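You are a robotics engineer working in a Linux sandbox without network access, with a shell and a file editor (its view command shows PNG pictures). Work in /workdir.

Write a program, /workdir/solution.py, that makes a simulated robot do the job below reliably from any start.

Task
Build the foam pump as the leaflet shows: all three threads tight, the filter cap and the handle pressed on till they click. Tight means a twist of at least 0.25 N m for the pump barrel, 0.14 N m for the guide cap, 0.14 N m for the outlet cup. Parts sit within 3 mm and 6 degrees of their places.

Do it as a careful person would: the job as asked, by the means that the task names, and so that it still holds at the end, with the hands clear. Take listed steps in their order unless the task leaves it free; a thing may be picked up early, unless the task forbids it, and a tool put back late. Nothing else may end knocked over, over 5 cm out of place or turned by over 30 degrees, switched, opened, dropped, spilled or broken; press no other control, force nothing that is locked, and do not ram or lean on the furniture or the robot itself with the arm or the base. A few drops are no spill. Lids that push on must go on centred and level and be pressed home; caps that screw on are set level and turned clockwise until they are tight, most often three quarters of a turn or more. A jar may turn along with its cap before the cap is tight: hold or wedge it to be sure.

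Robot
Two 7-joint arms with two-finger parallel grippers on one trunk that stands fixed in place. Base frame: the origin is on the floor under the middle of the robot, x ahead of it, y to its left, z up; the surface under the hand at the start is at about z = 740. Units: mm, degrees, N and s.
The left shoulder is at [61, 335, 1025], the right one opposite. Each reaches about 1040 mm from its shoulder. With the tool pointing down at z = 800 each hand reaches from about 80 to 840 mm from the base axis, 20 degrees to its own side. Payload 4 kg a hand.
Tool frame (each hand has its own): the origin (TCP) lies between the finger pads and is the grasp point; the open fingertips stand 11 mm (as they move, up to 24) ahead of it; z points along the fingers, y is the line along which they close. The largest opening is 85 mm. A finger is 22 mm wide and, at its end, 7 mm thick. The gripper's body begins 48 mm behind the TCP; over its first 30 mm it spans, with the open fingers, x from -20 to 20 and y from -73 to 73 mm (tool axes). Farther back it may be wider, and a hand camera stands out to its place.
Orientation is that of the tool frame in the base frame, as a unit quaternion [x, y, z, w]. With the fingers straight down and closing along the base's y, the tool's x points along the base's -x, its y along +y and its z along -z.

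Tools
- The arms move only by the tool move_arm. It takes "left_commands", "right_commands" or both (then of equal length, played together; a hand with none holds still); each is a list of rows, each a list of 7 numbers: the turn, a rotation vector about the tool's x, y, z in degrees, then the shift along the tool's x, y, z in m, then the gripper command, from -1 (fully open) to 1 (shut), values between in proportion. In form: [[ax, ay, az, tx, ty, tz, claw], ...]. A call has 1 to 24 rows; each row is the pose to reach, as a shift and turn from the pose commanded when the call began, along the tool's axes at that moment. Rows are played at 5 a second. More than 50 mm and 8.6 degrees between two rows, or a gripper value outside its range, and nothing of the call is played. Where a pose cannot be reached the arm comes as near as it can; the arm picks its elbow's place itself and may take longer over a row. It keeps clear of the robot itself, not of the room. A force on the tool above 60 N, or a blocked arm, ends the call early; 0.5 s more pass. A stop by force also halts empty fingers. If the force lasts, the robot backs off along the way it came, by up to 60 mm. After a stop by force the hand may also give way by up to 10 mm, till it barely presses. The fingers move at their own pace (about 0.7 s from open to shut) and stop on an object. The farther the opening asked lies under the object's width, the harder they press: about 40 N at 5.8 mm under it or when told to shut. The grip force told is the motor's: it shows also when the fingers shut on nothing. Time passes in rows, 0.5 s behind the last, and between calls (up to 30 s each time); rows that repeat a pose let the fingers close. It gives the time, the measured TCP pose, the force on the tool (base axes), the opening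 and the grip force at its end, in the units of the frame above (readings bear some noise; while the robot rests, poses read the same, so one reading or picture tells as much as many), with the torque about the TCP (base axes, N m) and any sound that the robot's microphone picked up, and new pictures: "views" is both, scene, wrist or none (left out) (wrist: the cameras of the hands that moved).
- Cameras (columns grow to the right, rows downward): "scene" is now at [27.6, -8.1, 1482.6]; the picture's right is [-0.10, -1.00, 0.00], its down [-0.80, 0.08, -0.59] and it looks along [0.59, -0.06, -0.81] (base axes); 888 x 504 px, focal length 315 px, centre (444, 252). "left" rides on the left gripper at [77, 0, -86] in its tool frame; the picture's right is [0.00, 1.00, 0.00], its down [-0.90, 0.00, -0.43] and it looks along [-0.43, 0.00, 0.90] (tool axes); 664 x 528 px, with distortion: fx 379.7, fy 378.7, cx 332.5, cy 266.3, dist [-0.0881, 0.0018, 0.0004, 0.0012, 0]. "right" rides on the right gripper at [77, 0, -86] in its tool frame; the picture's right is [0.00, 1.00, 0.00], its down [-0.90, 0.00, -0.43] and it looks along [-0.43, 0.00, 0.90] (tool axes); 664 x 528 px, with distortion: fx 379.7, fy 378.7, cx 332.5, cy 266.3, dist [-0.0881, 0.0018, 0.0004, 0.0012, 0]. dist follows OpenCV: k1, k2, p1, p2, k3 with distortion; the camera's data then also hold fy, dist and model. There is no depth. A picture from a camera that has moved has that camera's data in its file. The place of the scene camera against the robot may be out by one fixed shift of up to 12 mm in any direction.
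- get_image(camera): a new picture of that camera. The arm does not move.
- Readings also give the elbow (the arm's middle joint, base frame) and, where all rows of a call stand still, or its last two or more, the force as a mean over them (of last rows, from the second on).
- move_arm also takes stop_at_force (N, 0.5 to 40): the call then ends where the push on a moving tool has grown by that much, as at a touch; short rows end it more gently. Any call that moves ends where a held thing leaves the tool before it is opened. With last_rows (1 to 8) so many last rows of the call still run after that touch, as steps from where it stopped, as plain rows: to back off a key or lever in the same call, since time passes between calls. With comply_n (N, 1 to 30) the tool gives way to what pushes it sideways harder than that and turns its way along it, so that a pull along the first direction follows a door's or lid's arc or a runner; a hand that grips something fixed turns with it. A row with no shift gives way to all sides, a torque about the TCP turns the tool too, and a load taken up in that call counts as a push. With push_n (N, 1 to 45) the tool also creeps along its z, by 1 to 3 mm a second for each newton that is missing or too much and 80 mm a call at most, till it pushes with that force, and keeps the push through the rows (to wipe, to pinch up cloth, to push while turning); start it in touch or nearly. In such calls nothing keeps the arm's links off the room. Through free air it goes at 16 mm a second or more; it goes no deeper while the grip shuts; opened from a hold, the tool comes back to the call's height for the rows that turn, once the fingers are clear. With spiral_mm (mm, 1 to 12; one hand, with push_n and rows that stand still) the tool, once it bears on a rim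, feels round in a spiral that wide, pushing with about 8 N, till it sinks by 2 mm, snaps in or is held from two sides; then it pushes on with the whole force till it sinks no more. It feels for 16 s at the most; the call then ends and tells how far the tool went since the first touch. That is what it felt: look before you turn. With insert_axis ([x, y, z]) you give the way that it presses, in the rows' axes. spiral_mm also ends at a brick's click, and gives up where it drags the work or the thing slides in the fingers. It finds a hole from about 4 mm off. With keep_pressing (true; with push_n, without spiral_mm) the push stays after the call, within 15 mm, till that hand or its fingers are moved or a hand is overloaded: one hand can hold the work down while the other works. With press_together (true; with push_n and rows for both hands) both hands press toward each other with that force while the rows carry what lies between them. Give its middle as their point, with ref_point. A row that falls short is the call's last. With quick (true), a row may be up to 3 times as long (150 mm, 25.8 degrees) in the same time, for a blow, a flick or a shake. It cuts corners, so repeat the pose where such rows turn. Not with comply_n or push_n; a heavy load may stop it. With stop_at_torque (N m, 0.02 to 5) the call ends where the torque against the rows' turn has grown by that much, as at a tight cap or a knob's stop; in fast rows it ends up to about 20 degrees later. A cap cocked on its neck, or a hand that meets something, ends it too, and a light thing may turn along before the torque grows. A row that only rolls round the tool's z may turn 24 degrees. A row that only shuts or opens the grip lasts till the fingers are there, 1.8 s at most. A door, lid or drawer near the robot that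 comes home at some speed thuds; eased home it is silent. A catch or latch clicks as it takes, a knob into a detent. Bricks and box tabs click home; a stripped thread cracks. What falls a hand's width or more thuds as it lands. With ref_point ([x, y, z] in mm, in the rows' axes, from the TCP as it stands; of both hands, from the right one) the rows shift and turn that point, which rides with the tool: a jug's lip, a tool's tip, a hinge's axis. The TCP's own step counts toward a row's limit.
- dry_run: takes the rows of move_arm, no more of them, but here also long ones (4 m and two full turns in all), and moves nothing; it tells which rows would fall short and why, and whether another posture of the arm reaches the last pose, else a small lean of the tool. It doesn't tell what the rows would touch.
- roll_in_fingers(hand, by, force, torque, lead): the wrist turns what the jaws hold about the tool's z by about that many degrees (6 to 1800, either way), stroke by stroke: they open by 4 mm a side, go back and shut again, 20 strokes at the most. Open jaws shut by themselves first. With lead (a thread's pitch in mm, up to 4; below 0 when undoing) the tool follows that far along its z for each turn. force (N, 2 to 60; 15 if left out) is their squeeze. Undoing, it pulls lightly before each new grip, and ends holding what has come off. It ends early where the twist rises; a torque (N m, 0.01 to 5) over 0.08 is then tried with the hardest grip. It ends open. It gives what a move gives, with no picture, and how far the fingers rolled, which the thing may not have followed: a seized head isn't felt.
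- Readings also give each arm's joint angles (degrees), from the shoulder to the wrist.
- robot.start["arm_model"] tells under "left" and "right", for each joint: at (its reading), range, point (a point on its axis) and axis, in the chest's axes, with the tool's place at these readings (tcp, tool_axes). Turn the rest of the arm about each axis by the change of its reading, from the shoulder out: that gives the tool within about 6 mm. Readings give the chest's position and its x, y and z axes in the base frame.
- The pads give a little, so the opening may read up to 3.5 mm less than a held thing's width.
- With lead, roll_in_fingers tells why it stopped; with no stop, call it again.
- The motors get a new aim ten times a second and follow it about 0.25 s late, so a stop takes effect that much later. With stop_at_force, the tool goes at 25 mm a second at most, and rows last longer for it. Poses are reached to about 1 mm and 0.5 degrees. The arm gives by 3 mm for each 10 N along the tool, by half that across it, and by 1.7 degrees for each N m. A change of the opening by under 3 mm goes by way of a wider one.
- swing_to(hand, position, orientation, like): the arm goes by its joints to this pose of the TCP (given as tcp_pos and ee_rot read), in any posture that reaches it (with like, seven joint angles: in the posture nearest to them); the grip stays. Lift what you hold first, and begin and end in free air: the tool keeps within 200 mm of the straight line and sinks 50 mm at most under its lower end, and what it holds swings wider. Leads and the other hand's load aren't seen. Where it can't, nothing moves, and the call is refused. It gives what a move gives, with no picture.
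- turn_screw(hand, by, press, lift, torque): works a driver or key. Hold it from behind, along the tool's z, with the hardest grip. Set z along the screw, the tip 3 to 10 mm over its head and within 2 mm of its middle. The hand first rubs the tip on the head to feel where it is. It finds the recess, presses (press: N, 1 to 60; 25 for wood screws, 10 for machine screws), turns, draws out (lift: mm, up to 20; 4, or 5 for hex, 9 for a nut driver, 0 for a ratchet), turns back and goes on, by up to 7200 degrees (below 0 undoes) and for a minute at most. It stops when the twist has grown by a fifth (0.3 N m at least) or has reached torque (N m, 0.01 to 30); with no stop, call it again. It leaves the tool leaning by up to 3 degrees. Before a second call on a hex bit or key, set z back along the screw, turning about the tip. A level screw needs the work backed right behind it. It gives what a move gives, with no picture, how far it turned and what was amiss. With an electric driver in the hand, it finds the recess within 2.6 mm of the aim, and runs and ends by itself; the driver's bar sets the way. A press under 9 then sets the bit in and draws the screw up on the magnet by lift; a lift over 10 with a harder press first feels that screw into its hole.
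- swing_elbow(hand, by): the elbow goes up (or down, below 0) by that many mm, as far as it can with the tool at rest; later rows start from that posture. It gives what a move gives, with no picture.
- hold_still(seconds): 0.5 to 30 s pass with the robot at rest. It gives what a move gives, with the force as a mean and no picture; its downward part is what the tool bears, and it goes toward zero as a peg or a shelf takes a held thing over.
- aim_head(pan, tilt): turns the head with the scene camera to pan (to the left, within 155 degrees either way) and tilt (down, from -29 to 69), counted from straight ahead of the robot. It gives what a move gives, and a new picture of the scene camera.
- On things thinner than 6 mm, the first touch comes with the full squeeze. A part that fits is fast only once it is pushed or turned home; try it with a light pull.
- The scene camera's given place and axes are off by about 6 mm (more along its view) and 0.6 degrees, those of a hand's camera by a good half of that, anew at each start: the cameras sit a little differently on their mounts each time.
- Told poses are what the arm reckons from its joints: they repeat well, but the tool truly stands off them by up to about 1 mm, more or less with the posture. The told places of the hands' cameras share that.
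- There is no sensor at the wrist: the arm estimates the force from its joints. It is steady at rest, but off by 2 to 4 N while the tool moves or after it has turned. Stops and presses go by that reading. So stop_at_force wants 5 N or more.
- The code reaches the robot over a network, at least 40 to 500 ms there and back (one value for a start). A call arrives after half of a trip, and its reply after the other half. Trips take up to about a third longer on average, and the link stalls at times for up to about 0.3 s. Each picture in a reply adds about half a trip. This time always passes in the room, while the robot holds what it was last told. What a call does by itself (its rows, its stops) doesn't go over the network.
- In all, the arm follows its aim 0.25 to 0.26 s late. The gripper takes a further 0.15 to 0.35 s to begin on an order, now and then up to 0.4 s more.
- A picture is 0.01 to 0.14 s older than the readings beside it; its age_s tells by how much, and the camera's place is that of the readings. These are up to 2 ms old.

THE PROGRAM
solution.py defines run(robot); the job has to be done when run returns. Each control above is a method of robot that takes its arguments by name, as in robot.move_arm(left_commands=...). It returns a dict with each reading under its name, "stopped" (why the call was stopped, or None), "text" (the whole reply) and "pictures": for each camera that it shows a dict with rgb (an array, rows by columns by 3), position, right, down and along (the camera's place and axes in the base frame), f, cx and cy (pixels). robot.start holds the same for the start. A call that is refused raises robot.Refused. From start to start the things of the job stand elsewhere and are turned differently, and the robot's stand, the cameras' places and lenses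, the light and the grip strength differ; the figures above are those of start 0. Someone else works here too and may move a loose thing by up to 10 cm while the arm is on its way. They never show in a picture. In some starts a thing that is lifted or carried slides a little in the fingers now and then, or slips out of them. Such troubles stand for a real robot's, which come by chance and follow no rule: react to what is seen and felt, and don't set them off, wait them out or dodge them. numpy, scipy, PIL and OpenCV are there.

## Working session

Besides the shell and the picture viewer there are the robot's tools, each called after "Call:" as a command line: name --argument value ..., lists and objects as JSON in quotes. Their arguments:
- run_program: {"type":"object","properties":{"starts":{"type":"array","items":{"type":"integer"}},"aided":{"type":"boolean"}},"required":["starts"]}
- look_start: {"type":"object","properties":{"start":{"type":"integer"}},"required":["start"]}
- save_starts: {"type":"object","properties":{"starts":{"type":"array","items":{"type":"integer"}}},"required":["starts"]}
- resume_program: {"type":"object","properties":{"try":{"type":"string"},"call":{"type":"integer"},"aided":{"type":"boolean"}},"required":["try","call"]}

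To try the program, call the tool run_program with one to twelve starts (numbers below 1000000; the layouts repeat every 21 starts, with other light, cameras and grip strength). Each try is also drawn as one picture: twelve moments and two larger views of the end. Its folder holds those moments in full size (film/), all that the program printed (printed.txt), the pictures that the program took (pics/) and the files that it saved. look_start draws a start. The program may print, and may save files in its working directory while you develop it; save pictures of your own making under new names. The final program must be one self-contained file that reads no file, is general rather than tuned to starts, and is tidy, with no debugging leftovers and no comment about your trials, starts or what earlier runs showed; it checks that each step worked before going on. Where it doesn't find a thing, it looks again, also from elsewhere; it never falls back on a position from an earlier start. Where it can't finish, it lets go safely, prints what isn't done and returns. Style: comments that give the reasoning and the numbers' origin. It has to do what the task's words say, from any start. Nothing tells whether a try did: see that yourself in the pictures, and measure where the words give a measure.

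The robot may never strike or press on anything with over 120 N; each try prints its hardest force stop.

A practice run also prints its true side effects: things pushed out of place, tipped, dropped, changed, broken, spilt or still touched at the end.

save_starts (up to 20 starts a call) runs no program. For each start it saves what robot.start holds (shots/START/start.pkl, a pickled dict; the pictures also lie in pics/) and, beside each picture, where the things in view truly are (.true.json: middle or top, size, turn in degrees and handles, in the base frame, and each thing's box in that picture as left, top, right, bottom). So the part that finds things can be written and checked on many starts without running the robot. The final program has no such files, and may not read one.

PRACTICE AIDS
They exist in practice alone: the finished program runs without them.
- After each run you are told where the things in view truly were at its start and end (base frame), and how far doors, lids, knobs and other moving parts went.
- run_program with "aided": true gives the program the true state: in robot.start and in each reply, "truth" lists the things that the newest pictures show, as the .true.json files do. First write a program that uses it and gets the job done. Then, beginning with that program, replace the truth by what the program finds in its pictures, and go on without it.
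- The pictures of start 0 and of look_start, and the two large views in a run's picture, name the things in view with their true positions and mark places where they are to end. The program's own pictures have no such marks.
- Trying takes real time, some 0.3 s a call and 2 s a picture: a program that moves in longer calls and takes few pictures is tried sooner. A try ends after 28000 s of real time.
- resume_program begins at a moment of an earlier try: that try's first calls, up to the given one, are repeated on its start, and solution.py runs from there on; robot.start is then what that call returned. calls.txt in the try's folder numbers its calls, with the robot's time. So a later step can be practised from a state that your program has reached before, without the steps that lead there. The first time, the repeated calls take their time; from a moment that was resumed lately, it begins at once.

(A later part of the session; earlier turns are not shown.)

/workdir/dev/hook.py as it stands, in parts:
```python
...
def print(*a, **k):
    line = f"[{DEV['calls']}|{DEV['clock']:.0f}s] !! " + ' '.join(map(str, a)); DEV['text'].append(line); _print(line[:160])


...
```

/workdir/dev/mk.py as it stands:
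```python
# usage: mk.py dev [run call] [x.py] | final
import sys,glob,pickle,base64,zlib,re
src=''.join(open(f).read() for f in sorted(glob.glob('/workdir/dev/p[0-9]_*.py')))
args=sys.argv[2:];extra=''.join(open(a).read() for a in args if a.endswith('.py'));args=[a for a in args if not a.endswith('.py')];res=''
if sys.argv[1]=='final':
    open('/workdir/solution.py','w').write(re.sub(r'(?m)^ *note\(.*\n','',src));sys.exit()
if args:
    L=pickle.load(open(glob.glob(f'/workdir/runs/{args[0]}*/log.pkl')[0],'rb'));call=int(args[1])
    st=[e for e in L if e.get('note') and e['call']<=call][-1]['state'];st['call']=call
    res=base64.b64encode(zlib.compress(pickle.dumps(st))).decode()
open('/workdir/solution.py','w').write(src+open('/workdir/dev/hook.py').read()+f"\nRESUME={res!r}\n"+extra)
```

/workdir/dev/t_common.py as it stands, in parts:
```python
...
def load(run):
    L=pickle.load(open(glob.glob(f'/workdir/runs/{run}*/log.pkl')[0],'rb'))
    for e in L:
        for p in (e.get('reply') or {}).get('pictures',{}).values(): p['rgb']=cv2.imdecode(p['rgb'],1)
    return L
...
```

View /workdir/runs/020_start42/film.png

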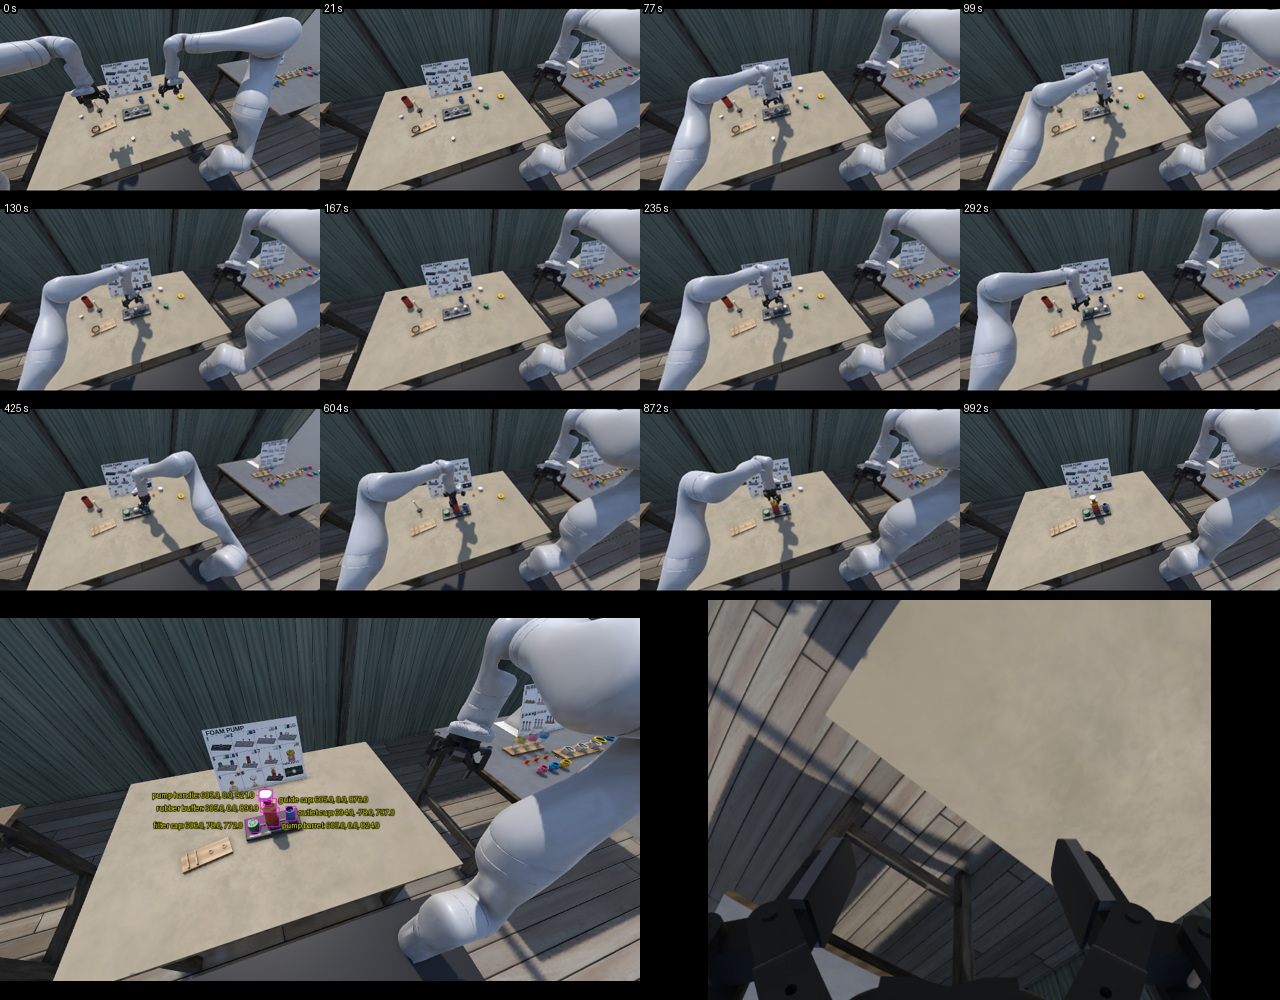

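```bash
cd /workdir/dev; cat d2.py; cat t_common.py; cat lg.py; python3 - <<'E'
import pickle,glob
L=pickle.load(open('/workdir/runs/019_start12/log.pkl','rb'))
for e in L:
    if e.get('name')=='roll_in_fingers':
        print(e['call'],e['kw'],'\n   ',e['reply']['text'][:600].replace('\n',' | '))
print([e for e in L if e.get('name') and e['reply'].get('truth')][-1]['reply']['truth'][:3])
E
```

```text
import pickle,glob,sys,numpy as np
from scipy.spatial.transform import Rotation as R
np.set_printoptions(suppress=True,precision=1,linewidth=200)
for run in sys.argv[1:]:
    L=pickle.load(open(glob.glob(f'/workdir/runs/{run}*/log.pkl')[0],'rb'));prev=None
    for e in L:
        r=e.get('reply')
        if not r: continue
        if e['name'] in('roll_in_fingers','swing_to'):
            h=e['kw']['hand'];y=lambda r:round((R.from_quat(r[h+'_ee_rot'])*R.from_euler('y',180,degrees=True)).as_euler('ZYX',degrees=True)[0])
            print(run,e['call'],e['name'][:5],h[0],{k:e['kw'].get(k) for k in('by','torque')},f"{r['clock']-prev['clock']:.0f}s",'q7',prev[h+'_joint angles'][6],'->',np.array(r[h+'_joint angles']),'yaw',y(prev),y(r),'dz',np.subtract(r[h+'_tcp_pos'],prev[h+'_tcp_pos']) if e['name'][0]=='r' else '',r[h+'_grip_width'],r.get('fingers rolled'),r.get('strokes'),(r['stopped'] or '')[:40])
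        if 'clock' in r and 'left_joint angles' in r: prev=r
import pickle,glob,json,sys,time,os
for f in sorted(glob.glob('/workdir/dev/p[0-9]_*.py')): exec(compile(open(f).read(),f,'exec'))
_h=open('/workdir/dev/hook.py').read();exec(_h[:_h.index('def note')])
def note(*a,**k): pass
def sheet(ims,cols,out='/tmp/m.png'):
    ims=list(ims)
    while len(ims)%cols: ims.append(ims[0]*0)
    cv2.imwrite(out,np.vstack([np.hstack(ims[i:i+cols]) for i in range(0,len(ims),cols)])[...,::-1])
def load(run):
    L=pickle.load(open(glob.glob(f'/workdir/runs/{run}*/log.pkl')[0],'rb'))
    for e in L:
        for p in (e.get('reply') or {}).get('pictures',{}).values(): p['rgb']=cv2.imdecode(p['rgb'],1)
    return L
def shot(i):
    st=pickle.load(open(f'/workdir/shots/{i}/start.pkl','rb'));T=[]
    for c in('scene','left','right'):
        d=json.load(open(f'/workdir/shots/{i}/pics/000_{c}.true.json'));d=d if isinstance(d,list) else d['things']
        T+=[t for t in d if not any(t['name']==u['name'] and t['centre']==u['centre'] for u in T)]
    return st,T
# usage: lg.py run from to : compact listing of calls
import sys,glob,pickle,numpy as np
np.set_printoptions(suppress=True,precision=1,linewidth=220)
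L=pickle.load(open(glob.glob(f'/workdir/runs/{sys.argv[1]}*/log.pkl')[0],'rb'));a,b=int(sys.argv[2]),int(sys.argv[3]);prev=0
for e in L:
    if 'reply' in e:
        r=e['reply'];dt=r.get('clock',prev)-prev;prev=r.get('clock',prev)
    if not a<=e['call']<=b: continue
    if 'note' in e: print('   #',e['note'],e['values'][:230]);continue
    kw=e['kw'];h=kw.get('hand') or ('left' if 'left_commands' in kw else 'right');rows=kw.get(h+'_commands')
    if h+'_tcp_pos' not in r: print(e['call'],e['name']);continue
    print(e['call'],e['name'][:4],h[0],f'{dt:.1f}s',f'{len(rows)}r {np.array(rows[-1][3:6])*1000}' if rows else '',{k:v for k,v in kw.items() if not k.endswith('commands') and k not in('hand','like','orientation')} or '',r[h+'_tcp_pos'],'w',r[h+'_grip_width'],'g',r[h+'_gripper_force'],'F',r[h+'_wrist_force'],r['stopped'] or '',r.get('heard') or '')
151 {'hand': 'right', 'by': 1200, 'force': 15, 'torque': 0.1, 'lead': 2} 
    clock: 426.5 | left_tcp_pos: [381.1, 520.5, 1099.6] | left_ee_rot: [-0.42, 0.907, -0.002, -0.001] | left_wrist_force: [0.1, 0.6, -0.4] | left_mean force: [0.16, 0.55, -0.5] | left_moment: [-0.07, 0.05, -0.01] | left_grip_width: 85.2 | left_gripper_force: 0.0 | left_joint angles: [-43.6, 9.0, -15.1, 87.1, 2.2, 84.3, 158.7] | left_elbow: [103.0, 378.2, 1440.9] | right_tcp_pos: [605.7, -79.4, 805.3] | right_ee_rot: [-0.17, 0.985, 0.005, -0.004] | right_wrist_force: [0.5, -0.7, -0.2] | right_mean force: [0.5, -0.62, -0.34] | right_moment: [0.03, 0.23, 0.17] | right_grip_width: 62.4 | right_gripper_force: 0.1 | right_joint angles: 
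152 {'hand': 'right', 'by': 1200, 'force': 15, 'torque': 0.1, 'lead': 2} 
    clock: 450.6 | left_tcp_pos: [381.0, 520.5, 1099.6] | left_ee_rot: [-0.42, 0.907, -0.002, -0.001] | left_wrist_force: [0.5, -0.7, 0.3] | left_mean force: [0.53, -0.82, 0.27] | left_moment: [0.19, 0.17, 0.11] | left_grip_width: 85.2 | left_gripper_force: 0.0 | left_joint angles: [-43.6, 9.0, -15.1, 87.1, 2.2, 84.3, 158.7] | left_elbow: [103.0, 378.2, 1440.9] | right_tcp_pos: [605.5, -79.5, 805.4] | right_ee_rot: [0.921, 0.389, -0.002, -0.006] | right_wrist_force: [0.0, -0.1, -2.4] | right_mean force: [0.02, -0.06, -2.34] | right_moment: [0.18, 0.24, -0.04] | right_grip_width: 61.9 | right_gripper_force: 0.0 | right_joint angles
153 {'hand': 'right', 'by': 18, 'force': 15, 'torque': 0.28, 'lead': 2} 
    clock: 456.9 | left_tcp_pos: [381.0, 520.5, 1099.6] | left_ee_rot: [-0.42, 0.907, -0.002, -0.001] | left_wrist_force: [0.4, -0.6, 0.4] | left_mean force: [0.58, -0.75, 0.18] | left_moment: [0.22, 0.12, 0.03] | left_grip_width: 85.2 | left_gripper_force: 0.1 | left_joint angles: [-43.6, 9.0, -15.1, 87.1, 2.2, 84.3, 158.7] | left_elbow: [103.0, 378.2, 1440.9] | right_tcp_pos: [605.3, -79.4, 805.5] | right_ee_rot: [0.972, 0.237, -0.001, -0.006] | right_wrist_force: [1.5, -1.9, -2.4] | right_mean force: [1.66, -2.23, -2.43] | right_moment: [0.59, 0.44, -0.19] | right_grip_width: 61.9 | right_gripper_force: 0.1 | right_joint angles
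154 {'hand': 'right', 'by': 18, 'force': 15, 'torque': 0.28, 'lead': 2} 
    clock: 469.3 | left_tcp_pos: [381.0, 520.5, 1099.6] | left_ee_rot: [-0.42, 0.907, -0.002, -0.001] | left_wrist_force: [-0.2, -0.4, -0.1] | left_mean force: [0.13, -0.52, -0.06] | left_moment: [0.06, 0.03, -0.02] | left_grip_width: 85.2 | left_gripper_force: 0.0 | left_joint angles: [-43.6, 9.0, -15.1, 87.1, 2.2, 84.3, 158.7] | left_elbow: [103.0, 378.2, 1440.9] | right_tcp_pos: [605.0, -79.6, 805.8] | right_ee_rot: [0.98, 0.197, -0.003, -0.005] | right_wrist_force: [1.6, -0.1, -2.6] | right_mean force: [1.23, -0.02, -2.68] | right_moment: [0.06, 0.44, -0.03] | right_grip_width: 61.9 | right_gripper_force: 0.1 | right_joint ang
191 {'hand': 'right', 'by': 1200, 'force': 15, 'torque': 0.1, 'lead': 2} 
    clock: 630.6 | left_tcp_pos: [380.7, 520.6, 1099.3] | left_ee_rot: [-0.424, 0.905, -0.001, -0.002] | left_wrist_force: [-0.2, -2.0, -0.3] | left_mean force: [-0.28, -1.96, -0.22] | left_moment: [0.13, -0.1, -0.23] | left_grip_width: 84.7 | left_gripper_force: 0.1 | left_joint angles: [-40.8, 8.8, -11.8, 87.2, 1.8, 84.3, 158.8] | left_elbow: [104.0, 375.9, 1440.9] | right_tcp_pos: [606.1, -1.0, 863.8] | right_ee_rot: [-0.231, 0.973, 0.0, 0.006] | right_wrist_force: [0.9, 1.0, 2.5] | right_mean force: [0.79, 0.87, 2.6] | right_moment: [-0.03, 0.08, 0.1] | right_grip_width: 64.1 | right_gripper_force: 0.1 | right_joint angles: [4
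193 {'hand': 'right', 'by': 1200, 'force': 15, 'torque': 0.1, 'lead': 2} 
    clock: 657.0 | left_tcp_pos: [380.7, 520.6, 1099.3] | left_ee_rot: [-0.424, 0.906, -0.001, -0.001] | left_wrist_force: [-1.5, -0.7, -0.9] | left_mean force: [-1.44, -0.79, -1.07] | left_moment: [0.11, -0.13, -0.07] | left_grip_width: 84.7 | left_gripper_force: 0.0 | left_joint angles: [-40.8, 8.8, -11.7, 87.2, 1.8, 84.3, 158.8] | left_elbow: [104.0, 375.9, 1440.9] | right_tcp_pos: [605.3, -1.0, 863.5] | right_ee_rot: [0.983, -0.182, -0.002, 0.001] | right_wrist_force: [1.6, -0.8, -1.2] | right_mean force: [1.38, -0.82, -1.25] | right_moment: [0.29, 0.27, -0.05] | right_grip_width: 64.1 | right_gripper_force: 0.1 | right_joint 
195 {'hand': 'right', 'by': 18, 'force': 15, 'torque': 0.39, 'lead': 2} 
    clock: 670.6 | left_tcp_pos: [380.7, 520.5, 1099.3] | left_ee_rot: [-0.423, 0.906, -0.001, -0.001] | left_wrist_force: [-1.2, -1.3, -0.7] | left_mean force: [-1.54, -1.4, -0.6] | left_moment: [0.28, -0.12, -0.2] | left_grip_width: 84.7 | left_gripper_force: 0.1 | left_joint angles: [-40.8, 8.8, -11.7, 87.2, 1.8, 84.3, 158.8] | left_elbow: [104.0, 375.9, 1440.9] | right_tcp_pos: [605.6, -1.1, 863.7] | right_ee_rot: [0.97, -0.242, 0.001, 0.001] | right_wrist_force: [-0.4, 0.1, -0.9] | right_mean force: [-0.51, -0.07, -0.9] | right_moment: [0.08, 0.1, 0.01] | right_grip_width: 74.9 | right_gripper_force: 0.0 | right_joint angles:
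237 {'hand': 'right', 'by': 1200, 'force': 15, 'torque': 0.1, 'lead': 2} 
    clock: 845.0 | left_tcp_pos: [379.5, 520.3, 1099.0] | left_ee_rot: [-0.422, 0.907, 0.0, -0.002] | left_wrist_force: [-0.6, -0.6, -0.5] | left_mean force: [-0.64, -0.77, -0.6] | left_moment: [0.18, -0.1, -0.15] | left_grip_width: 84.7 | left_gripper_force: 0.0 | left_joint angles: [-37.4, 8.6, -7.7, 87.5, 1.2, 84.3, 159.8] | left_elbow: [106.2, 371.8, 1441.0] | right_tcp_pos: [606.2, -1.2, 887.9] | right_ee_rot: [-0.227, 0.974, 0.0, 0.006] | right_wrist_force: [0.9, -1.0, -1.2] | right_mean force: [0.71, -1.1, -1.25] | right_moment: [0.27, -0.03, -0.14] | right_grip_width: 72.5 | right_gripper_force: 0.0 | right_joint angles: [
238 {'hand': 'right', 'by': 1200, 'force': 15, 'torque': 0.1, 'lead': 2} 
    clock: 868.1 | left_tcp_pos: [379.5, 520.3, 1099.0] | left_ee_rot: [-0.422, 0.907, 0.0, -0.002] | left_wrist_force: [-0.7, -0.3, -0.5] | left_mean force: [-0.85, -0.33, -0.58] | left_moment: [0.23, 0.01, 0.04] | left_grip_width: 84.7 | left_gripper_force: 0.0 | left_joint angles: [-37.4, 8.6, -7.7, 87.5, 1.2, 84.3, 159.8] | left_elbow: [106.2, 371.8, 1441.0] | right_tcp_pos: [605.7, -1.2, 888.1] | right_ee_rot: [0.899, 0.438, 0.003, 0.001] | right_wrist_force: [-0.1, 0.0, -3.7] | right_mean force: [-0.02, 0.02, -3.72] | right_moment: [0.09, -0.19, -0.24] | right_grip_width: 73.2 | right_gripper_force: 0.1 | right_joint angles:
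239 {'hand': 'right', 'by': 18, 'force': 15, 'torque': 0.28, 'lead': 2} 
    clock: 881.4 | left_tcp_pos: [379.5, 520.3, 1099.0] | left_ee_rot: [-0.422, 0.907, 0.001, -0.002] | left_wrist_force: [-0.6, -0.2, -0.5] | left_mean force: [-0.62, -0.25, -0.5] | left_moment: [0.06, -0.04, 0.1] | left_grip_width: 84.7 | left_gripper_force: 0.1 | left_joint angles: [-37.4, 8.6, -7.7, 87.5, 1.2, 84.3, 159.8] | left_elbow: [106.2, 371.8, 1441.0] | right_tcp_pos: [605.6, -1.1, 888.1] | right_ee_rot: [0.954, 0.301, 0.003, 0.002] | right_wrist_force: [1.0, -0.4, -2.1] | right_mean force: [1.03, -0.41, -2.1] | right_moment: [0.1, 0.06, -0.17] | right_grip_width: 73.2 | right_gripper_force: 0.1 | right_joint angles: [
[{'name': 'marble', 'centre': [605.0, 0.0, 784.0], 'size': [16.0, 16.0, 16.0], 'yaw': 100.0, 'tilt': 17, 'foot_top_z': [773.0, 795.0]}, {'name': 'valve cage', 'centre': [605.0, -78.0, 789.0], 'size': [24.0, 24.0, 19.0], 'yaw': 105.0, 'tilt': 0, 'foot_top_z': [779.0, 798.0]}, {'name': 'marble', 'centre': [605.0, -78.0, 785.0], 'size': [16.0, 16.0, 16.0], 'yaw': 180.0, 'tilt': 44, 'foot_top_z': [771.0, 798.0]}]
```

```bash
cd /workdir/dev; python3 - <<'E'
import pickle,glob
for f in sorted(glob.glob('/workdir/runs/01[89]*/log.pkl')):
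    L=pickle.load(open(f,'rb'));print(f)
    for e in L:
        if e.get('name')=='roll_in_fingers' and e['kw']['torque']>0.1:
            r=e['reply'];tr={t['name']:t['yaw'] for t in r.get('truth',[])}
            print(' ',e['call'],e['kw']['torque'],r['fingers rolled'],{k:v for k,v in r.items() if not k.startswith(('left','right','chest','head')) and k not in('text','pictures','truth','clock','fingers rolled')})
E
```

```text
/workdir/runs/018_start14/log.pkl
  158 0.28 1.0 {'stopped': 'the twist at the wrist rose to the torque asked for', 'strokes': 2}
  189 0.39 1.0 {'stopped': 'the twist at the wrist rose to the torque asked for', 'strokes': 2}
/workdir/runs/018_start6/log.pkl
  143 0.28 1.0 {'stopped': 'the twist at the wrist rose to the torque asked for', 'strokes': 2}
  175 0.39 18.0 {'stopped': None, 'strokes': 1}
  176 0.39 1.0 {'stopped': 'the twist at the wrist rose to the torque asked for', 'strokes': 2}
  222 0.28 2.0 {'stopped': 'the twist at the wrist rose to the torque asked for', 'strokes': 2}
/workdir/runs/019_start12/log.pkl
  153 0.28 18.0 {'stopped': None, 'strokes': 1}
  154 0.28 1.0 {'stopped': 'the twist at the wrist rose to the torque asked for', 'strokes': 2}
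  195 0.39 1.0 {'stopped': 'the twist at the wrist rose to the torque asked for', 'strokes': 2}
  239 0.28 1.0 {'stopped': 'the twist at the wrist rose to the torque asked for', 'strokes': 2}
/workdir/runs/019_start20/log.pkl
  168 0.28 1.0 {'stopped': 'the twist at the wrist rose to the torque asked for', 'strokes': 2}
  204 0.39 1.0 {'stopped': 'the twist at the wrist rose to the torque asked for', 'strokes': 2}
  253 0.28 1.0 {'stopped': 'the twist at the wrist rose to the torque asked for', 'strokes': 2}
/workdir/runs/019_start3/log.pkl
  178 0.28 1.0 {'stopped': 'the twist at the wrist rose to the torque asked for', 'strokes': 2}
  224 0.39 1.0 {'stopped': 'the twist at the wrist rose to the torque asked for', 'strokes': 2}
  272 0.28 1.0 {'stopped': 'the twist at the wrist rose to the torque asked for', 'strokes': 2}
/workdir/runs/019_start7/log.pkl
  160 0.28 1.0 {'stopped': 'the twist at the wrist rose to the torque asked for', 'strokes': 2}
  190 0.39 1.0 {'stopped': 'the twist at the wrist rose to the torque asked for', 'strokes': 2}
  238 0.28 1.0 {'stopped': 'the twist at the wrist rose to the torque asked for', 'strokes': 2}
```

```bash
cd /workdir/dev; python3 mk.py dev
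```

```text
(no output)
```

Call:
run_program --starts '[42,58,59,60,61,62,63,64,65,66,67,68]' --aided true

```text
start 42: the program ran to its end; ended at 960 s after 280 calls; force stops 0; side effects: none; picture: runs/021_start42/film.png
truly, at the start (base frame, mm): marble middle [767.0, 69.0, 748.0], turned 15.0 degrees; valve cage middle [381.0, 59.0, 750.0], turned -19.0 degrees; marble middle [622.0, 176.0, 748.0], turned 131.0 degrees; valve cage middle [688.0, 437.0, 750.0], turned 89.0 degrees; barrel seal middle [530.0, 314.0, 760.0], turned -79.0 degrees; piston middle [717.0, 302.0, 803.0], turned -171.0 degrees; rubber buffer middle [759.0, -189.0, 745.0], turned 134.0 degrees; air filter middle [670.0, -203.0, 753.0], turned -135.0 degrees; pump barrel middle [801.0, 389.0, 792.0], turned -133.0 degrees; guide cap middle [663.0, -435.0, 751.0], turned 148.0 degrees; pump handle middle [817.0, -278.0, 753.0], turned -179.0 degrees; outlet cup middle [726.0, -62.0, 763.0], turned 117.0 degrees; filter cap middle [591.0, -258.0, 755.0], turned 94.0 degrees; parts board middle [540.0, 264.0, 749.0], turned -79.0 degrees; foam pump base middle [605.0, 0.0, 763.0], turned -90.0 degrees
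truly, at the end (base frame, mm): marble middle [604.0, -78.0, 785.0], turned -155.0 degrees; valve cage middle [605.0, -78.0, 789.0], turned 88.0 degrees; barrel seal middle [604.0, 0.0, 769.0], turned -79.0 degrees; rubber buffer middle [605.0, 0.0, 893.0], turned 134.0 degrees; air filter middle [604.0, 78.0, 770.0], turned -134.0 degrees; pump barrel middle [605.0, 0.0, 824.0], turned -147.0 degrees; guide cap middle [605.0, 0.0, 876.0], turned 146.0 degrees; pump handle middle [605.0, 0.0, 921.0], turned -179.0 degrees; outlet cup middle [604.0, -78.0, 797.0], turned 118.0 degrees; filter cap middle [605.0, 78.0, 772.0], turned 91.0 degrees
[107|246s] !! filter cap: it is not where it was
[248|887s] !! rubber buffer: it does not go in
[280|960s] !! The pump is built.
cpu 58

start 58: the program ran to its end; ended at 348 s after 145 calls; force stops 0; side effects: none; picture: runs/021_start58/film.png
truly, at the start (base frame, mm): marble middle [683.0, 349.0, 748.0], turned 144.0 degrees; valve cage middle [711.0, 494.0, 750.0], turned -26.0 degrees; marble middle [812.0, 379.0, 748.0], turned -99.0 degrees; valve cage middle [633.0, 259.0, 750.0], turned 12.0 degrees; barrel seal middle [450.0, 350.0, 760.0], turned -99.0 degrees; piston middle [554.0, 496.0, 803.0], turned 99.0 degrees; rubber buffer middle [699.0, 84.0, 745.0], turned -180.0 degrees; air filter middle [856.0, -180.0, 753.0], turned 98.0 degrees; pump barrel middle [716.0, 190.0, 792.0], turned 43.0 degrees; guide cap middle [342.0, -161.0, 751.0], turned 66.0 degrees; pump handle middle [576.0, -223.0, 753.0], turned 115.0 degrees; outlet cup middle [453.0, -176.0, 763.0], turned 153.0 degrees; filter cap middle [604.0, -131.0, 755.0], turned -175.0 degrees; parts board middle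 [442.0, 300.0, 749.0], turned -99.0 degrees; foam pump base middle [605.0, 100.0, 763.0], turned -90.0 degrees
truly, at the end (base frame, mm): marble middle [605.0, 22.0, 785.0], turned 156.0 degrees; valve cage middle [605.0, 21.0, 789.0], turned -26.0 degrees; marble middle [605.0, 100.0, 784.0], turned -102.0 degrees; valve cage middle [605.0, 99.0, 788.0], turned 12.0 degrees; barrel seal middle [605.0, 100.0, 779.0], turned -100.0 degrees; piston middle [554.0, 496.0, 803.0], turned 99.0 degrees; rubber buffer middle [699.0, 84.0, 745.0], turned -180.0 degrees; air filter middle [605.0, 178.0, 770.0], turned 99.0 degrees; pump barrel middle [716.0, 190.0, 792.0], turned 43.0 degrees; guide cap middle [342.0, -161.0, 751.0], turned 66.0 degrees; pump handle middle [576.0, -223.0, 753.0], turned 115.0 degrees; outlet cup middle [453.0, -176.0, 763.0], turned 153.0 degrees; filter cap middle [604.0, -131.0, 755.0], turned -175.0 degrees; parts board middle [442.0, 300.0, 749.0], turned -99.0 degrees
[112|270s] !! barrel seal: it does not go in
[121|287s] !! barrel seal: it does not sit in its seat
[124|295s] !! barrel seal: no hand can get at it where it seems to be
[126|299s] !! barrel seal: no hand can get at it where it seems to be
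[128|304s] !! barrel seal: no hand can get at it where it seems to be
[130|309s] !! barrel seal: no hand can get at it where it seems to be
[132|314s] !! barrel seal: no hand can get at it where it seems to be
[134|318s] !! barrel seal: no hand can get at it where it seems to be
[136|323s] !! barrel seal: no hand can get at it where it seems to be
[138|328s] !! barrel seal: no hand can get at it where it seems to be
[140|332s] !! barrel seal: no hand can get at it where it seems to be
[142|337s] !! barrel seal: no hand can get at it where it seems to be
[144|342s] !! barrel seal: no hand can get at it where it seems to be
[144|342s] !! Given up: the barrel seal could not be fitted.
[145|348s] !! Not fitted: barrel seal, filter cap, outlet cup, pump barrel, piston, guide cap, rubber buffer, pump handle
cpu 64

start 59: the program ran to its end; ended at 977 s after 284 calls; force stops 0; side effects: none; picture: runs/021_start59/film.png
truly, at the start (base frame, mm): marble middle [438.0, 319.0, 748.0], turned 83.0 degrees; valve cage middle [456.0, 250.0, 750.0], turned 123.0 degrees; marble middle [480.0, -64.0, 748.0], turned -126.0 degrees; valve cage middle [788.0, 71.0, 750.0], turned 158.0 degrees; barrel seal middle [548.0, 332.0, 760.0], turned -60.0 degrees; piston middle [737.0, 262.0, 803.0], turned 117.0 degrees; rubber buffer middle [718.0, 6.0, 745.0], turned -129.0 degrees; air filter middle [646.0, -119.0, 753.0], turned 39.0 degrees; pump barrel middle [773.0, 189.0, 792.0], turned -89.0 degrees; guide cap middle [580.0, -176.0, 751.0], turned 91.0 degrees; pump handle middle [343.0, -291.0, 753.0], turned 46.0 degrees; outlet cup middle [455.0, 141.0, 763.0], turned 170.0 degrees; filter cap middle [651.0, -379.0, 755.0], turned 5.0 degrees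; parts board middle [574.0, 288.0, 749.0], turned -60.0 degrees; foam pump base middle [605.0, 50.0, 763.0], turned -90.0 degrees
truly, at the end (base frame, mm): marble middle [605.0, -28.0, 785.0], turned 75.0 degrees; valve cage middle [604.0, -28.0, 789.0], turned 159.0 degrees; barrel seal middle [605.0, 50.0, 769.0], turned -61.0 degrees; rubber buffer middle [605.0, 50.0, 893.0], turned -129.0 degrees; air filter middle [604.0, 129.0, 770.0], turned 59.0 degrees; pump barrel middle [605.0, 50.0, 824.0], turned -98.0 degrees; guide cap middle [605.0, 50.0, 876.0], turned 94.0 degrees; pump handle middle [605.0, 50.0, 921.0], turned 16.0 degrees; outlet cup middle [605.0, -28.0, 797.0], turned 171.0 degrees; filter cap middle [605.0, 128.0, 772.0], turned 5.0 degrees
[51|132s] !! valve cage: the fingers did not close on it
[284|977s] !! The pump is built.
cpu 61

start 60: the program ran to its end; ended at 934 s after 280 calls; force stops 0; side effects: none; picture: runs/021_start60/film.png
truly, at the start (base frame, mm): marble middle [639.0, 133.0, 748.0], turned 135.0 degrees; valve cage middle [642.0, 191.0, 750.0], turned -29.0 degrees; marble middle [494.0, 30.0, 748.0], turned 56.0 degrees; valve cage middle [541.0, 369.0, 750.0], turned -76.0 degrees; barrel seal middle [403.0, 218.0, 760.0], turned -58.0 degrees; piston middle [679.0, 346.0, 803.0], turned 20.0 degrees; rubber buffer middle [515.0, -200.0, 745.0], turned -1.0 degrees; air filter middle [341.0, -297.0, 753.0], turned 8.0 degrees; pump barrel middle [714.0, -40.0, 792.0], turned -177.0 degrees; guide cap middle [554.0, -266.0, 751.0], turned -5.0 degrees; pump handle middle [730.0, -195.0, 753.0], turned -20.0 degrees; outlet cup middle [398.0, -374.0, 763.0], turned 52.0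 degrees; filter cap middle [739.0, -537.0, 755.0], turned 68.0 degrees; parts board middle [430.0, 175.0, 749.0], turned -58.0 degrees; foam pump base middle [605.0, -50.0, 763.0], turned -90.0 degrees
truly, at the end (base frame, mm): valve cage middle [606.0, -128.0, 789.0], turned -28.0 degrees; marble middle [605.0, -128.0, 785.0], turned 22.0 degrees; barrel seal middle [605.0, -51.0, 769.0], turned -57.0 degrees; piston middle [606.0, -50.0, 859.0], turned 20.0 degrees; rubber buffer middle [605.0, -50.0, 893.0], turned -1.0 degrees; air filter middle [605.0, 27.0, 770.0], turned 5.0 degrees; pump barrel middle [605.0, -50.0, 824.0], turned 171.0 degrees; guide cap middle [605.0, -50.0, 876.0], turned -9.0 degrees; pump handle middle [606.0, -51.0, 921.0], turned -20.0 degrees; outlet cup middle [605.0, -128.0, 797.0], turned 54.0 degrees; filter cap middle [605.0, 28.0, 772.0], turned 68.0 degrees
[280|934s] !! The pump is built.
cpu 55

start 61: the program ran to its end; ended at 960 s after 285 calls; force stops 0; side effects: none; picture: runs/021_start61/film.png
truly, at the start (base frame, mm): marble middle [683.0, 270.0, 748.0], turned 27.0 degrees; valve cage middle [697.0, 368.0, 750.0], turned -99.0 degrees; marble middle [487.0, 106.0, 748.0], turned 57.0 degrees; valve cage middle [726.0, 308.0, 750.0], turned -23.0 degrees; barrel seal middle [616.0, 245.0, 760.0], turned -89.0 degrees; piston middle [799.0, -54.0, 803.0], turned -131.0 degrees; rubber buffer middle [592.0, -290.0, 745.0], turned 42.0 degrees; air filter middle [551.0, -68.0, 753.0], turned 114.0 degrees; pump barrel middle [729.0, 165.0, 792.0], turned 85.0 degrees; guide cap middle [799.0, -179.0, 751.0], turned 157.0 degrees; pump handle middle [799.0, -296.0, 753.0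], turned 70.0 degrees; outlet cup middle [526.0, -148.0, 763.0], turned -16.0 degrees; filter cap middle [753.0, -505.0, 755.0], turned 95.0 degrees; parts board middle [617.0, 194.0, 749.0], turned -89.0 degrees; foam pump base middle [655.0, -50.0, 763.0], turned -90.0 degrees
truly, at the end (base frame, mm): marble middle [655.0, -128.0, 785.0], turned -2.0 degrees; valve cage middle [655.0, -128.0, 789.0], turned -131.0 degrees; valve cage middle [655.0, -51.0, 788.0], turned -22.0 degrees; barrel seal middle [655.0, -51.0, 769.0], turned -90.0 degrees; piston middle [655.0, -50.0, 859.0], turned -131.0 degrees; rubber buffer middle [655.0, -50.0, 893.0], turned 42.0 degrees; air filter middle [655.0, 28.0, 770.0], turned 115.0 degrees; pump barrel middle [655.0, -50.0, 824.0], turned 76.0 degrees; guide cap middle [655.0, -50.0, 876.0], turned 156.0 degrees; pump handle middle [655.0, -50.0, 921.0], turned 70.0 degrees; outlet cup middle [655.0, -128.0, 797.0], turned -13.0 degrees; filter cap middle [655.0, 28.0, 773.0], turned 95.0 degrees
[250|887s] !! rubber buffer: it does not go in
[256|897s] !! rubber buffer: it does not go in
[285|960s] !! The pump is built.
cpu 61

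start 62: the program ran to its end; ended at 963 s after 296 calls; force stops 0; side effects: none; picture: runs/021_start62/film.png
truly, at the start (base frame, mm): marble middle [517.0, 85.0, 748.0], turned 99.0 degrees; valve cage middle [880.0, 282.0, 750.0], turned -104.0 degrees; marble middle [789.0, 341.0, 748.0], turned -147.0 degrees; valve cage middle [548.0, 240.0, 750.0], turned 101.0 degrees; barrel seal middle [683.0, 332.0, 760.0], turned -102.0 degrees; piston middle [833.0, 216.0, 803.0], turned -15.0 degrees; rubber buffer middle [529.0, -84.0, 745.0], turned -11.0 degrees; air filter middle [458.0, -120.0, 753.0], turned -118.0 degrees; pump barrel middle [700.0, 463.0, 792.0], turned -74.0 degrees; guide cap middle [772.0, -70.0, 751.0], turned -165.0 degrees; pump handle middle [588.0, -274.0, 753.0], turned -54.0 degrees; outlet cup middle [461.0, -436.0, 763.0], turned 45.0 degrees; filter cap middle [734.0, -230.0, 755.0], turned -30.0 degrees; parts board middle [673.0, 282.0, 749.0], turned -102.0 degrees; foam pump base middle [655.0, 50.0, 763.0], turned -90.0 degrees
truly, at the end (base frame, mm): valve cage middle [655.0, -28.0, 789.0], turned -135.0 degrees; marble middle [654.0, -28.0, 785.0], turned 178.0 degrees; barrel seal middle [655.0, 50.0, 769.0], turned -102.0 degrees; rubber buffer middle [655.0, 49.0, 893.0], turned -11.0 degrees; air filter middle [655.0, 127.0, 770.0], turned -117.0 degrees; pump barrel middle [655.0, 50.0, 824.0], turned -86.0 degrees; guide cap middle [655.0, 50.0, 876.0], turned -166.0 degrees; pump handle middle [655.0, 49.0, 921.0], turned -40.0 degrees; outlet cup middle [654.0, -28.0, 797.0], turned 46.0 degrees; filter cap middle [655.0, 128.0, 773.0], turned -1.0 degrees
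[296|963s] !! The pump is built.
cpu 57

start 63: the program ran to its end; ended at 953 s after 281 calls; force stops 0; side effects: none; picture: runs/021_start63/film.png
truly, at the start (base frame, mm): marble middle [767.0, 69.0, 748.0], turned 15.0 degrees; valve cage middle [381.0, 59.0, 750.0], turned -19.0 degrees; marble middle [622.0, 176.0, 748.0], turned 131.0 degrees; valve cage middle [688.0, 437.0, 750.0], turned 89.0 degrees; barrel seal middle [530.0, 314.0, 760.0], turned -79.0 degrees; piston middle [717.0, 302.0, 803.0], turned -171.0 degrees; rubber buffer middle [759.0, -189.0, 745.0], turned 134.0 degrees; air filter middle [670.0, -203.0, 753.0], turned -135.0 degrees; pump barrel middle [801.0, 389.0, 792.0], turned -133.0 degrees; guide cap middle [663.0, -435.0, 751.0], turned 148.0 degrees; pump handle middle [817.0, -278.0, 753.0], turned -179.0 degrees; outlet cup middle [726.0, -62.0, 763.0], turned 117.0 degrees; filter cap middle [591.0, -258.0, 755.0], turned 94.0 degrees; parts board middle [540.0, 264.0, 749.0], turned -79.0 degrees; foam pump base middle [605.0, 0.0, 763.0], turned -90.0 degrees
truly, at the end (base frame, mm): marble middle [605.0, -78.0, 785.0], turned 134.0 degrees; valve cage middle [606.0, -78.0, 789.0], turned 89.0 degrees; barrel seal middle [605.0, 0.0, 769.0], turned -78.0 degrees; rubber buffer middle [605.0, 0.0, 893.0], turned 134.0 degrees; air filter middle [604.0, 78.0, 770.0], turned -133.0 degrees; pump barrel middle [605.0, 0.0, 824.0], turned -146.0 degrees; guide cap middle [605.0, 0.0, 876.0], turned 146.0 degrees; pump handle middle [605.0, 0.0, 921.0], turned -178.0 degrees; outlet cup middle [605.0, -78.0, 797.0], turned 119.0 degrees; filter cap middle [605.0, 78.0, 772.0], turned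 94.0 degrees
[98|225s] !! barrel seal: it does not go in
[281|953s] !! The pump is built.
cpu 55

start 64: the program ran to its end; ended at 994 s after 272 calls; force stops 0; side effects: none; picture: runs/021_start64/film.png
truly, at the start (base frame, mm): marble middle [732.0, 160.0, 748.0], turned -14.0 degrees; valve cage middle [678.0, 336.0, 750.0], turned -87.0 degrees; marble middle [467.0, 120.0, 748.0], turned -123.0 degrees; valve cage middle [389.0, 203.0, 750.0], turned 147.0 degrees; barrel seal middle [530.0, 295.0, 760.0], turned -81.0 degrees; piston middle [827.0, 263.0, 803.0], turned -45.0 degrees; rubber buffer middle [368.0, -346.0, 745.0], turned 59.0 degrees; air filter middle [608.0, -328.0, 753.0], turned -177.0 degrees; pump barrel middle [649.0, 194.0, 792.0], turned 98.0 degrees; guide cap middle [571.0, -211.0, 751.0], turned 125.0 degrees; pump handle middle [762.0, -369.0, 753.0], turned -14.0 degrees; outlet cup middle [678.0, -233.0, 763.0], turned 120.0 degrees; filter cap middle [751.0, -61.0, 755.0], turned -56.0 degrees; parts board middle [538.0, 244.0, 749.0], turned -81.0 degrees; foam pump base middle [605.0, 0.0, 763.0], turned -90.0 degrees
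truly, at the end (base frame, mm): valve cage middle [605.0, -78.0, 789.0], turned -86.0 degrees; marble middle [605.0, -79.0, 785.0], turned -115.0 degrees; barrel seal middle [604.0, -1.0, 769.0], turned -80.0 degrees; piston middle [603.0, 0.0, 859.0], turned -60.0 degrees; rubber buffer middle [604.0, -1.0, 893.0], turned 58.0 degrees; air filter middle [602.0, 77.0, 770.0], turned -176.0 degrees; pump barrel middle [604.0, -1.0, 824.0], turned 87.0 degrees; guide cap middle [604.0, -1.0, 876.0], turned 124.0 degrees; pump handle middle [603.0, 0.0, 921.0], turned -13.0 degrees; outlet cup middle [605.0, -79.0, 797.0], turned 123.0 degrees; filter cap middle [603.0, 77.0, 772.0], turned -56.0 degrees
[272|994s] !! The pump is built.
cpu 56

start 65: the program ran to its end; ended at 979 s after 285 calls; force stops 0; side effects: none; picture: runs/021_start65/film.png
truly, at the start (base frame, mm): marble middle [799.0, 130.0, 748.0], turned -165.0 degrees; valve cage middle [727.0, -41.0, 750.0], turned -118.0 degrees; marble middle [739.0, 26.0, 748.0], turned 131.0 degrees; valve cage middle [737.0, 305.0, 750.0], turned -37.0 degrees; barrel seal middle [444.0, 218.0, 760.0], turned -93.0 degrees; piston middle [722.0, 95.0, 803.0], turned -97.0 degrees; rubber buffer middle [573.0, -388.0, 745.0], turned -21.0 degrees; air filter middle [778.0, -181.0, 753.0], turned 31.0 degrees; pump barrel middle [729.0, 200.0, 792.0], turned -26.0 degrees; guide cap middle [435.0, -72.0, 751.0], turned 176.0 degrees; pump handle middle [435.0, -511.0, 753.0], turned 22.0 degrees; outlet cup middle [526.0, -284.0, 763.0], turned -178.0 degrees; filter cap middle [668.0, -314.0, 755.0], turned -40.0 degrees; parts board middle [441.0, 167.0, 749.0], turned -93.0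 degrees; foam pump base middle [605.0, -100.0, 763.0], turned -90.0 degrees
truly, at the end (base frame, mm): marble middle [605.0, -178.0, 785.0], turned -159.0 degrees; valve cage middle [605.0, -178.0, 789.0], turned -118.0 degrees; barrel seal middle [605.0, -100.0, 769.0], turned -92.0 degrees; piston middle [605.0, -100.0, 859.0], turned -125.0 degrees; rubber buffer middle [605.0, -100.0, 893.0], turned -21.0 degrees; air filter middle [605.0, -21.0, 770.0], turned 29.0 degrees; pump barrel middle [605.0, -100.0, 824.0], turned -39.0 degrees; guide cap middle [605.0, -100.0, 876.0], turned 175.0 degrees; pump handle middle [605.0, -100.0, 921.0], turned 31.0 degrees; outlet cup middle [605.0, -178.0, 797.0], turned -177.0 degrees; filter cap middle [605.0, -22.0, 772.0], turned -41.0 degrees
[285|979s] !! The pump is built.
cpu 68

start 66: the program ran to its end; ended at 1010 s after 291 calls; force stops 0; side effects: none; picture: runs/021_start66/film.png
truly, at the start (base frame, mm): marble middle [461.0, 66.0, 748.0], turned -80.0 degrees; valve cage middle [435.0, 134.0, 750.0], turned 118.0 degrees; marble middle [663.0, 129.0, 748.0], turned -20.0 degrees; valve cage middle [436.0, 275.0, 750.0], turned 116.0 degrees; barrel seal middle [559.0, 230.0, 760.0], turned -89.0 degrees; piston middle [724.0, 290.0, 803.0], turned -127.0 degrees; rubber buffer middle [590.0, -349.0, 745.0], turned -25.0 degrees; air filter middle [622.0, -244.0, 753.0], turned 13.0 degrees; pump barrel middle [884.0, 210.0, 792.0], turned -101.0 degrees; guide cap middle [705.0, -274.0, 751.0], turned -70.0 degrees; pump handle middle [473.0, -318.0, 753.0], turned 105.0 degrees; outlet cup middle [504.0, -193.0, 763.0], turned -41.0 degrees; filter cap middle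 [735.0, -146.0, 755.0], turned 97.0 degrees; parts board middle [560.0, 179.0, 749.0], turned -89.0 degrees; foam pump base middle [605.0, -50.0, 763.0], turned -90.0 degrees
truly, at the end (base frame, mm): marble middle [605.0, -128.0, 785.0], turned -24.0 degrees; valve cage middle [605.0, -128.0, 789.0], turned 116.0 degrees; barrel seal middle [605.0, -50.0, 769.0], turned -89.0 degrees; piston middle [606.0, -50.0, 859.0], turned -127.0 degrees; rubber buffer middle [605.0, -50.0, 893.0], turned -24.0 degrees; air filter middle [605.0, 28.0, 770.0], turned 13.0 degrees; pump barrel middle [605.0, -50.0, 824.0], turned -114.0 degrees; guide cap middle [605.0, -50.0, 876.0], turned -74.0 degrees; pump handle middle [606.0, -50.0, 921.0], turned 105.0 degrees; outlet cup middle [605.0, -128.0, 797.0], turned -38.0 degrees; filter cap middle [605.0, 28.0, 772.0], turned 97.0 degrees
[291|1010s] !! The pump is built.
cpu 58

start 67: the program ran to its end; ended at 942 s after 272 calls; force stops 0; side effects: none; picture: runs/021_start67/film.png
truly, at the start (base frame, mm): marble middle [507.0, -45.0, 748.0], turned -128.0 degrees; valve cage middle [509.0, -102.0, 750.0], turned -121.0 degrees; marble middle [525.0, 352.0, 748.0], turned 164.0 degrees; valve cage middle [743.0, -100.0, 750.0], turned 52.0 degrees; barrel seal middle [483.0, 265.0, 760.0], turned -62.0 degrees; piston middle [742.0, 320.0, 803.0], turned -2.0 degrees; rubber buffer middle [605.0, -428.0, 745.0], turned -6.0 degrees; air filter middle [491.0, -229.0, 753.0], turned -144.0 degrees; pump barrel middle [638.0, 208.0, 792.0], turned 22.0 degrees; guide cap middle [335.0, -366.0, 751.0], turned 151.0 degrees; pump handle middle [409.0, -135.0, 753.0], turned 170.0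 degrees; outlet cup middle [568.0, -319.0, 763.0], turned -176.0 degrees; filter cap middle [678.0, -250.0, 755.0], turned 81.0 degrees; foam pump base middle [605.0, -50.0, 763.0], turned -90.0 degrees; parts board middle [507.0, 220.0, 749.0], turned -62.0 degrees; leaflet middle [911.0, 19.0, 873.0], turned -100.0 degrees
truly, at the end (base frame, mm): marble middle [605.0, -128.0, 785.0], turned 168.0 degrees; valve cage middle [605.0, -128.0, 789.0], turned 51.0 degrees; barrel seal middle [605.0, -50.0, 769.0], turned -62.0 degrees; piston middle [605.0, -50.0, 859.0], turned -3.0 degrees; rubber buffer middle [605.0, -50.0, 893.0], turned -7.0 degrees; air filter middle [605.0, 29.0, 770.0], turned -145.0 degrees; pump barrel middle [605.0, -50.0, 824.0], turned 12.0 degrees; guide cap middle [605.0, -50.0, 876.0], turned 154.0 degrees; pump handle middle [605.0, -50.0, 921.0], turned 169.0 degrees; outlet cup middle [605.0, -128.0, 797.0], turned -173.0 degrees; filter cap middle [605.0, 28.0, 773.0], turned 81.0 degrees
[272|942s] !! The pump is built.
cpu 53

start 68: the program ran to its end; ended at 946 s after 281 calls; force stops 0; side effects: none; picture: runs/021_start68/film.png
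truly, at the start (base frame, mm): marble middle [734.0, 221.0, 748.0], turned 3.0 degrees; valve cage middle [733.0, 71.0, 750.0], turned 124.0 degrees; marble middle [475.0, 436.0, 748.0], turned 98.0 degrees; valve cage middle [736.0, 329.0, 750.0], turned -36.0 degrees; barrel seal middle [570.0, 380.0, 760.0], turned -97.0 degrees; piston middle [367.0, 153.0, 803.0], turned 48.0 degrees; rubber buffer middle [677.0, -308.0, 745.0], turned 32.0 degrees; air filter middle [752.0, -168.0, 753.0], turned 74.0 degrees; pump barrel middle [647.0, 540.0, 792.0], turned -1.0 degrees; guide cap middle [455.0, 47.0, 751.0], turned 123.0 degrees; pump handle middle [551.0, -174.0, 753.0], turned 124.0 degrees; outlet cup middle [676.0, -175.0, 763.0], turned -39.0 degrees; filter cap middle [696.0, -94.0, 755.0], turned -119.0 degrees; foam pump base middle [605.0, 100.0, 763.0], turned -90.0 degrees; parts board middle [563.0, 329.0, 749.0], turned -97.0 degrees; leaflet middle [903.0, 130.0, 873.0], turned -94.0 degrees
truly, at the end (base frame, mm): marble middle [603.0, 22.0, 785.0], turned 0.0 degrees; valve cage middle [604.0, 22.0, 789.0], turned -37.0 degrees; barrel seal middle [605.0, 100.0, 769.0], turned -98.0 degrees; rubber buffer middle [605.0, 100.0, 893.0], turned 47.0 degrees; air filter middle [605.0, 179.0, 770.0], turned 101.0 degrees; pump barrel middle [605.0, 100.0, 824.0], turned -14.0 degrees; guide cap middle [605.0, 100.0, 876.0], turned 124.0 degrees; pump handle middle [605.0, 100.0, 921.0], turned 123.0 degrees; outlet cup middle [603.0, 22.0, 797.0], turned -39.0 degrees; filter cap middle [606.0, 179.0, 773.0], turned -89.0 degrees; parts board middle [563.0, 329.0, 749.0], turned -97.0 degrees
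[281|946s] !! The pump is built.
cpu 63
```

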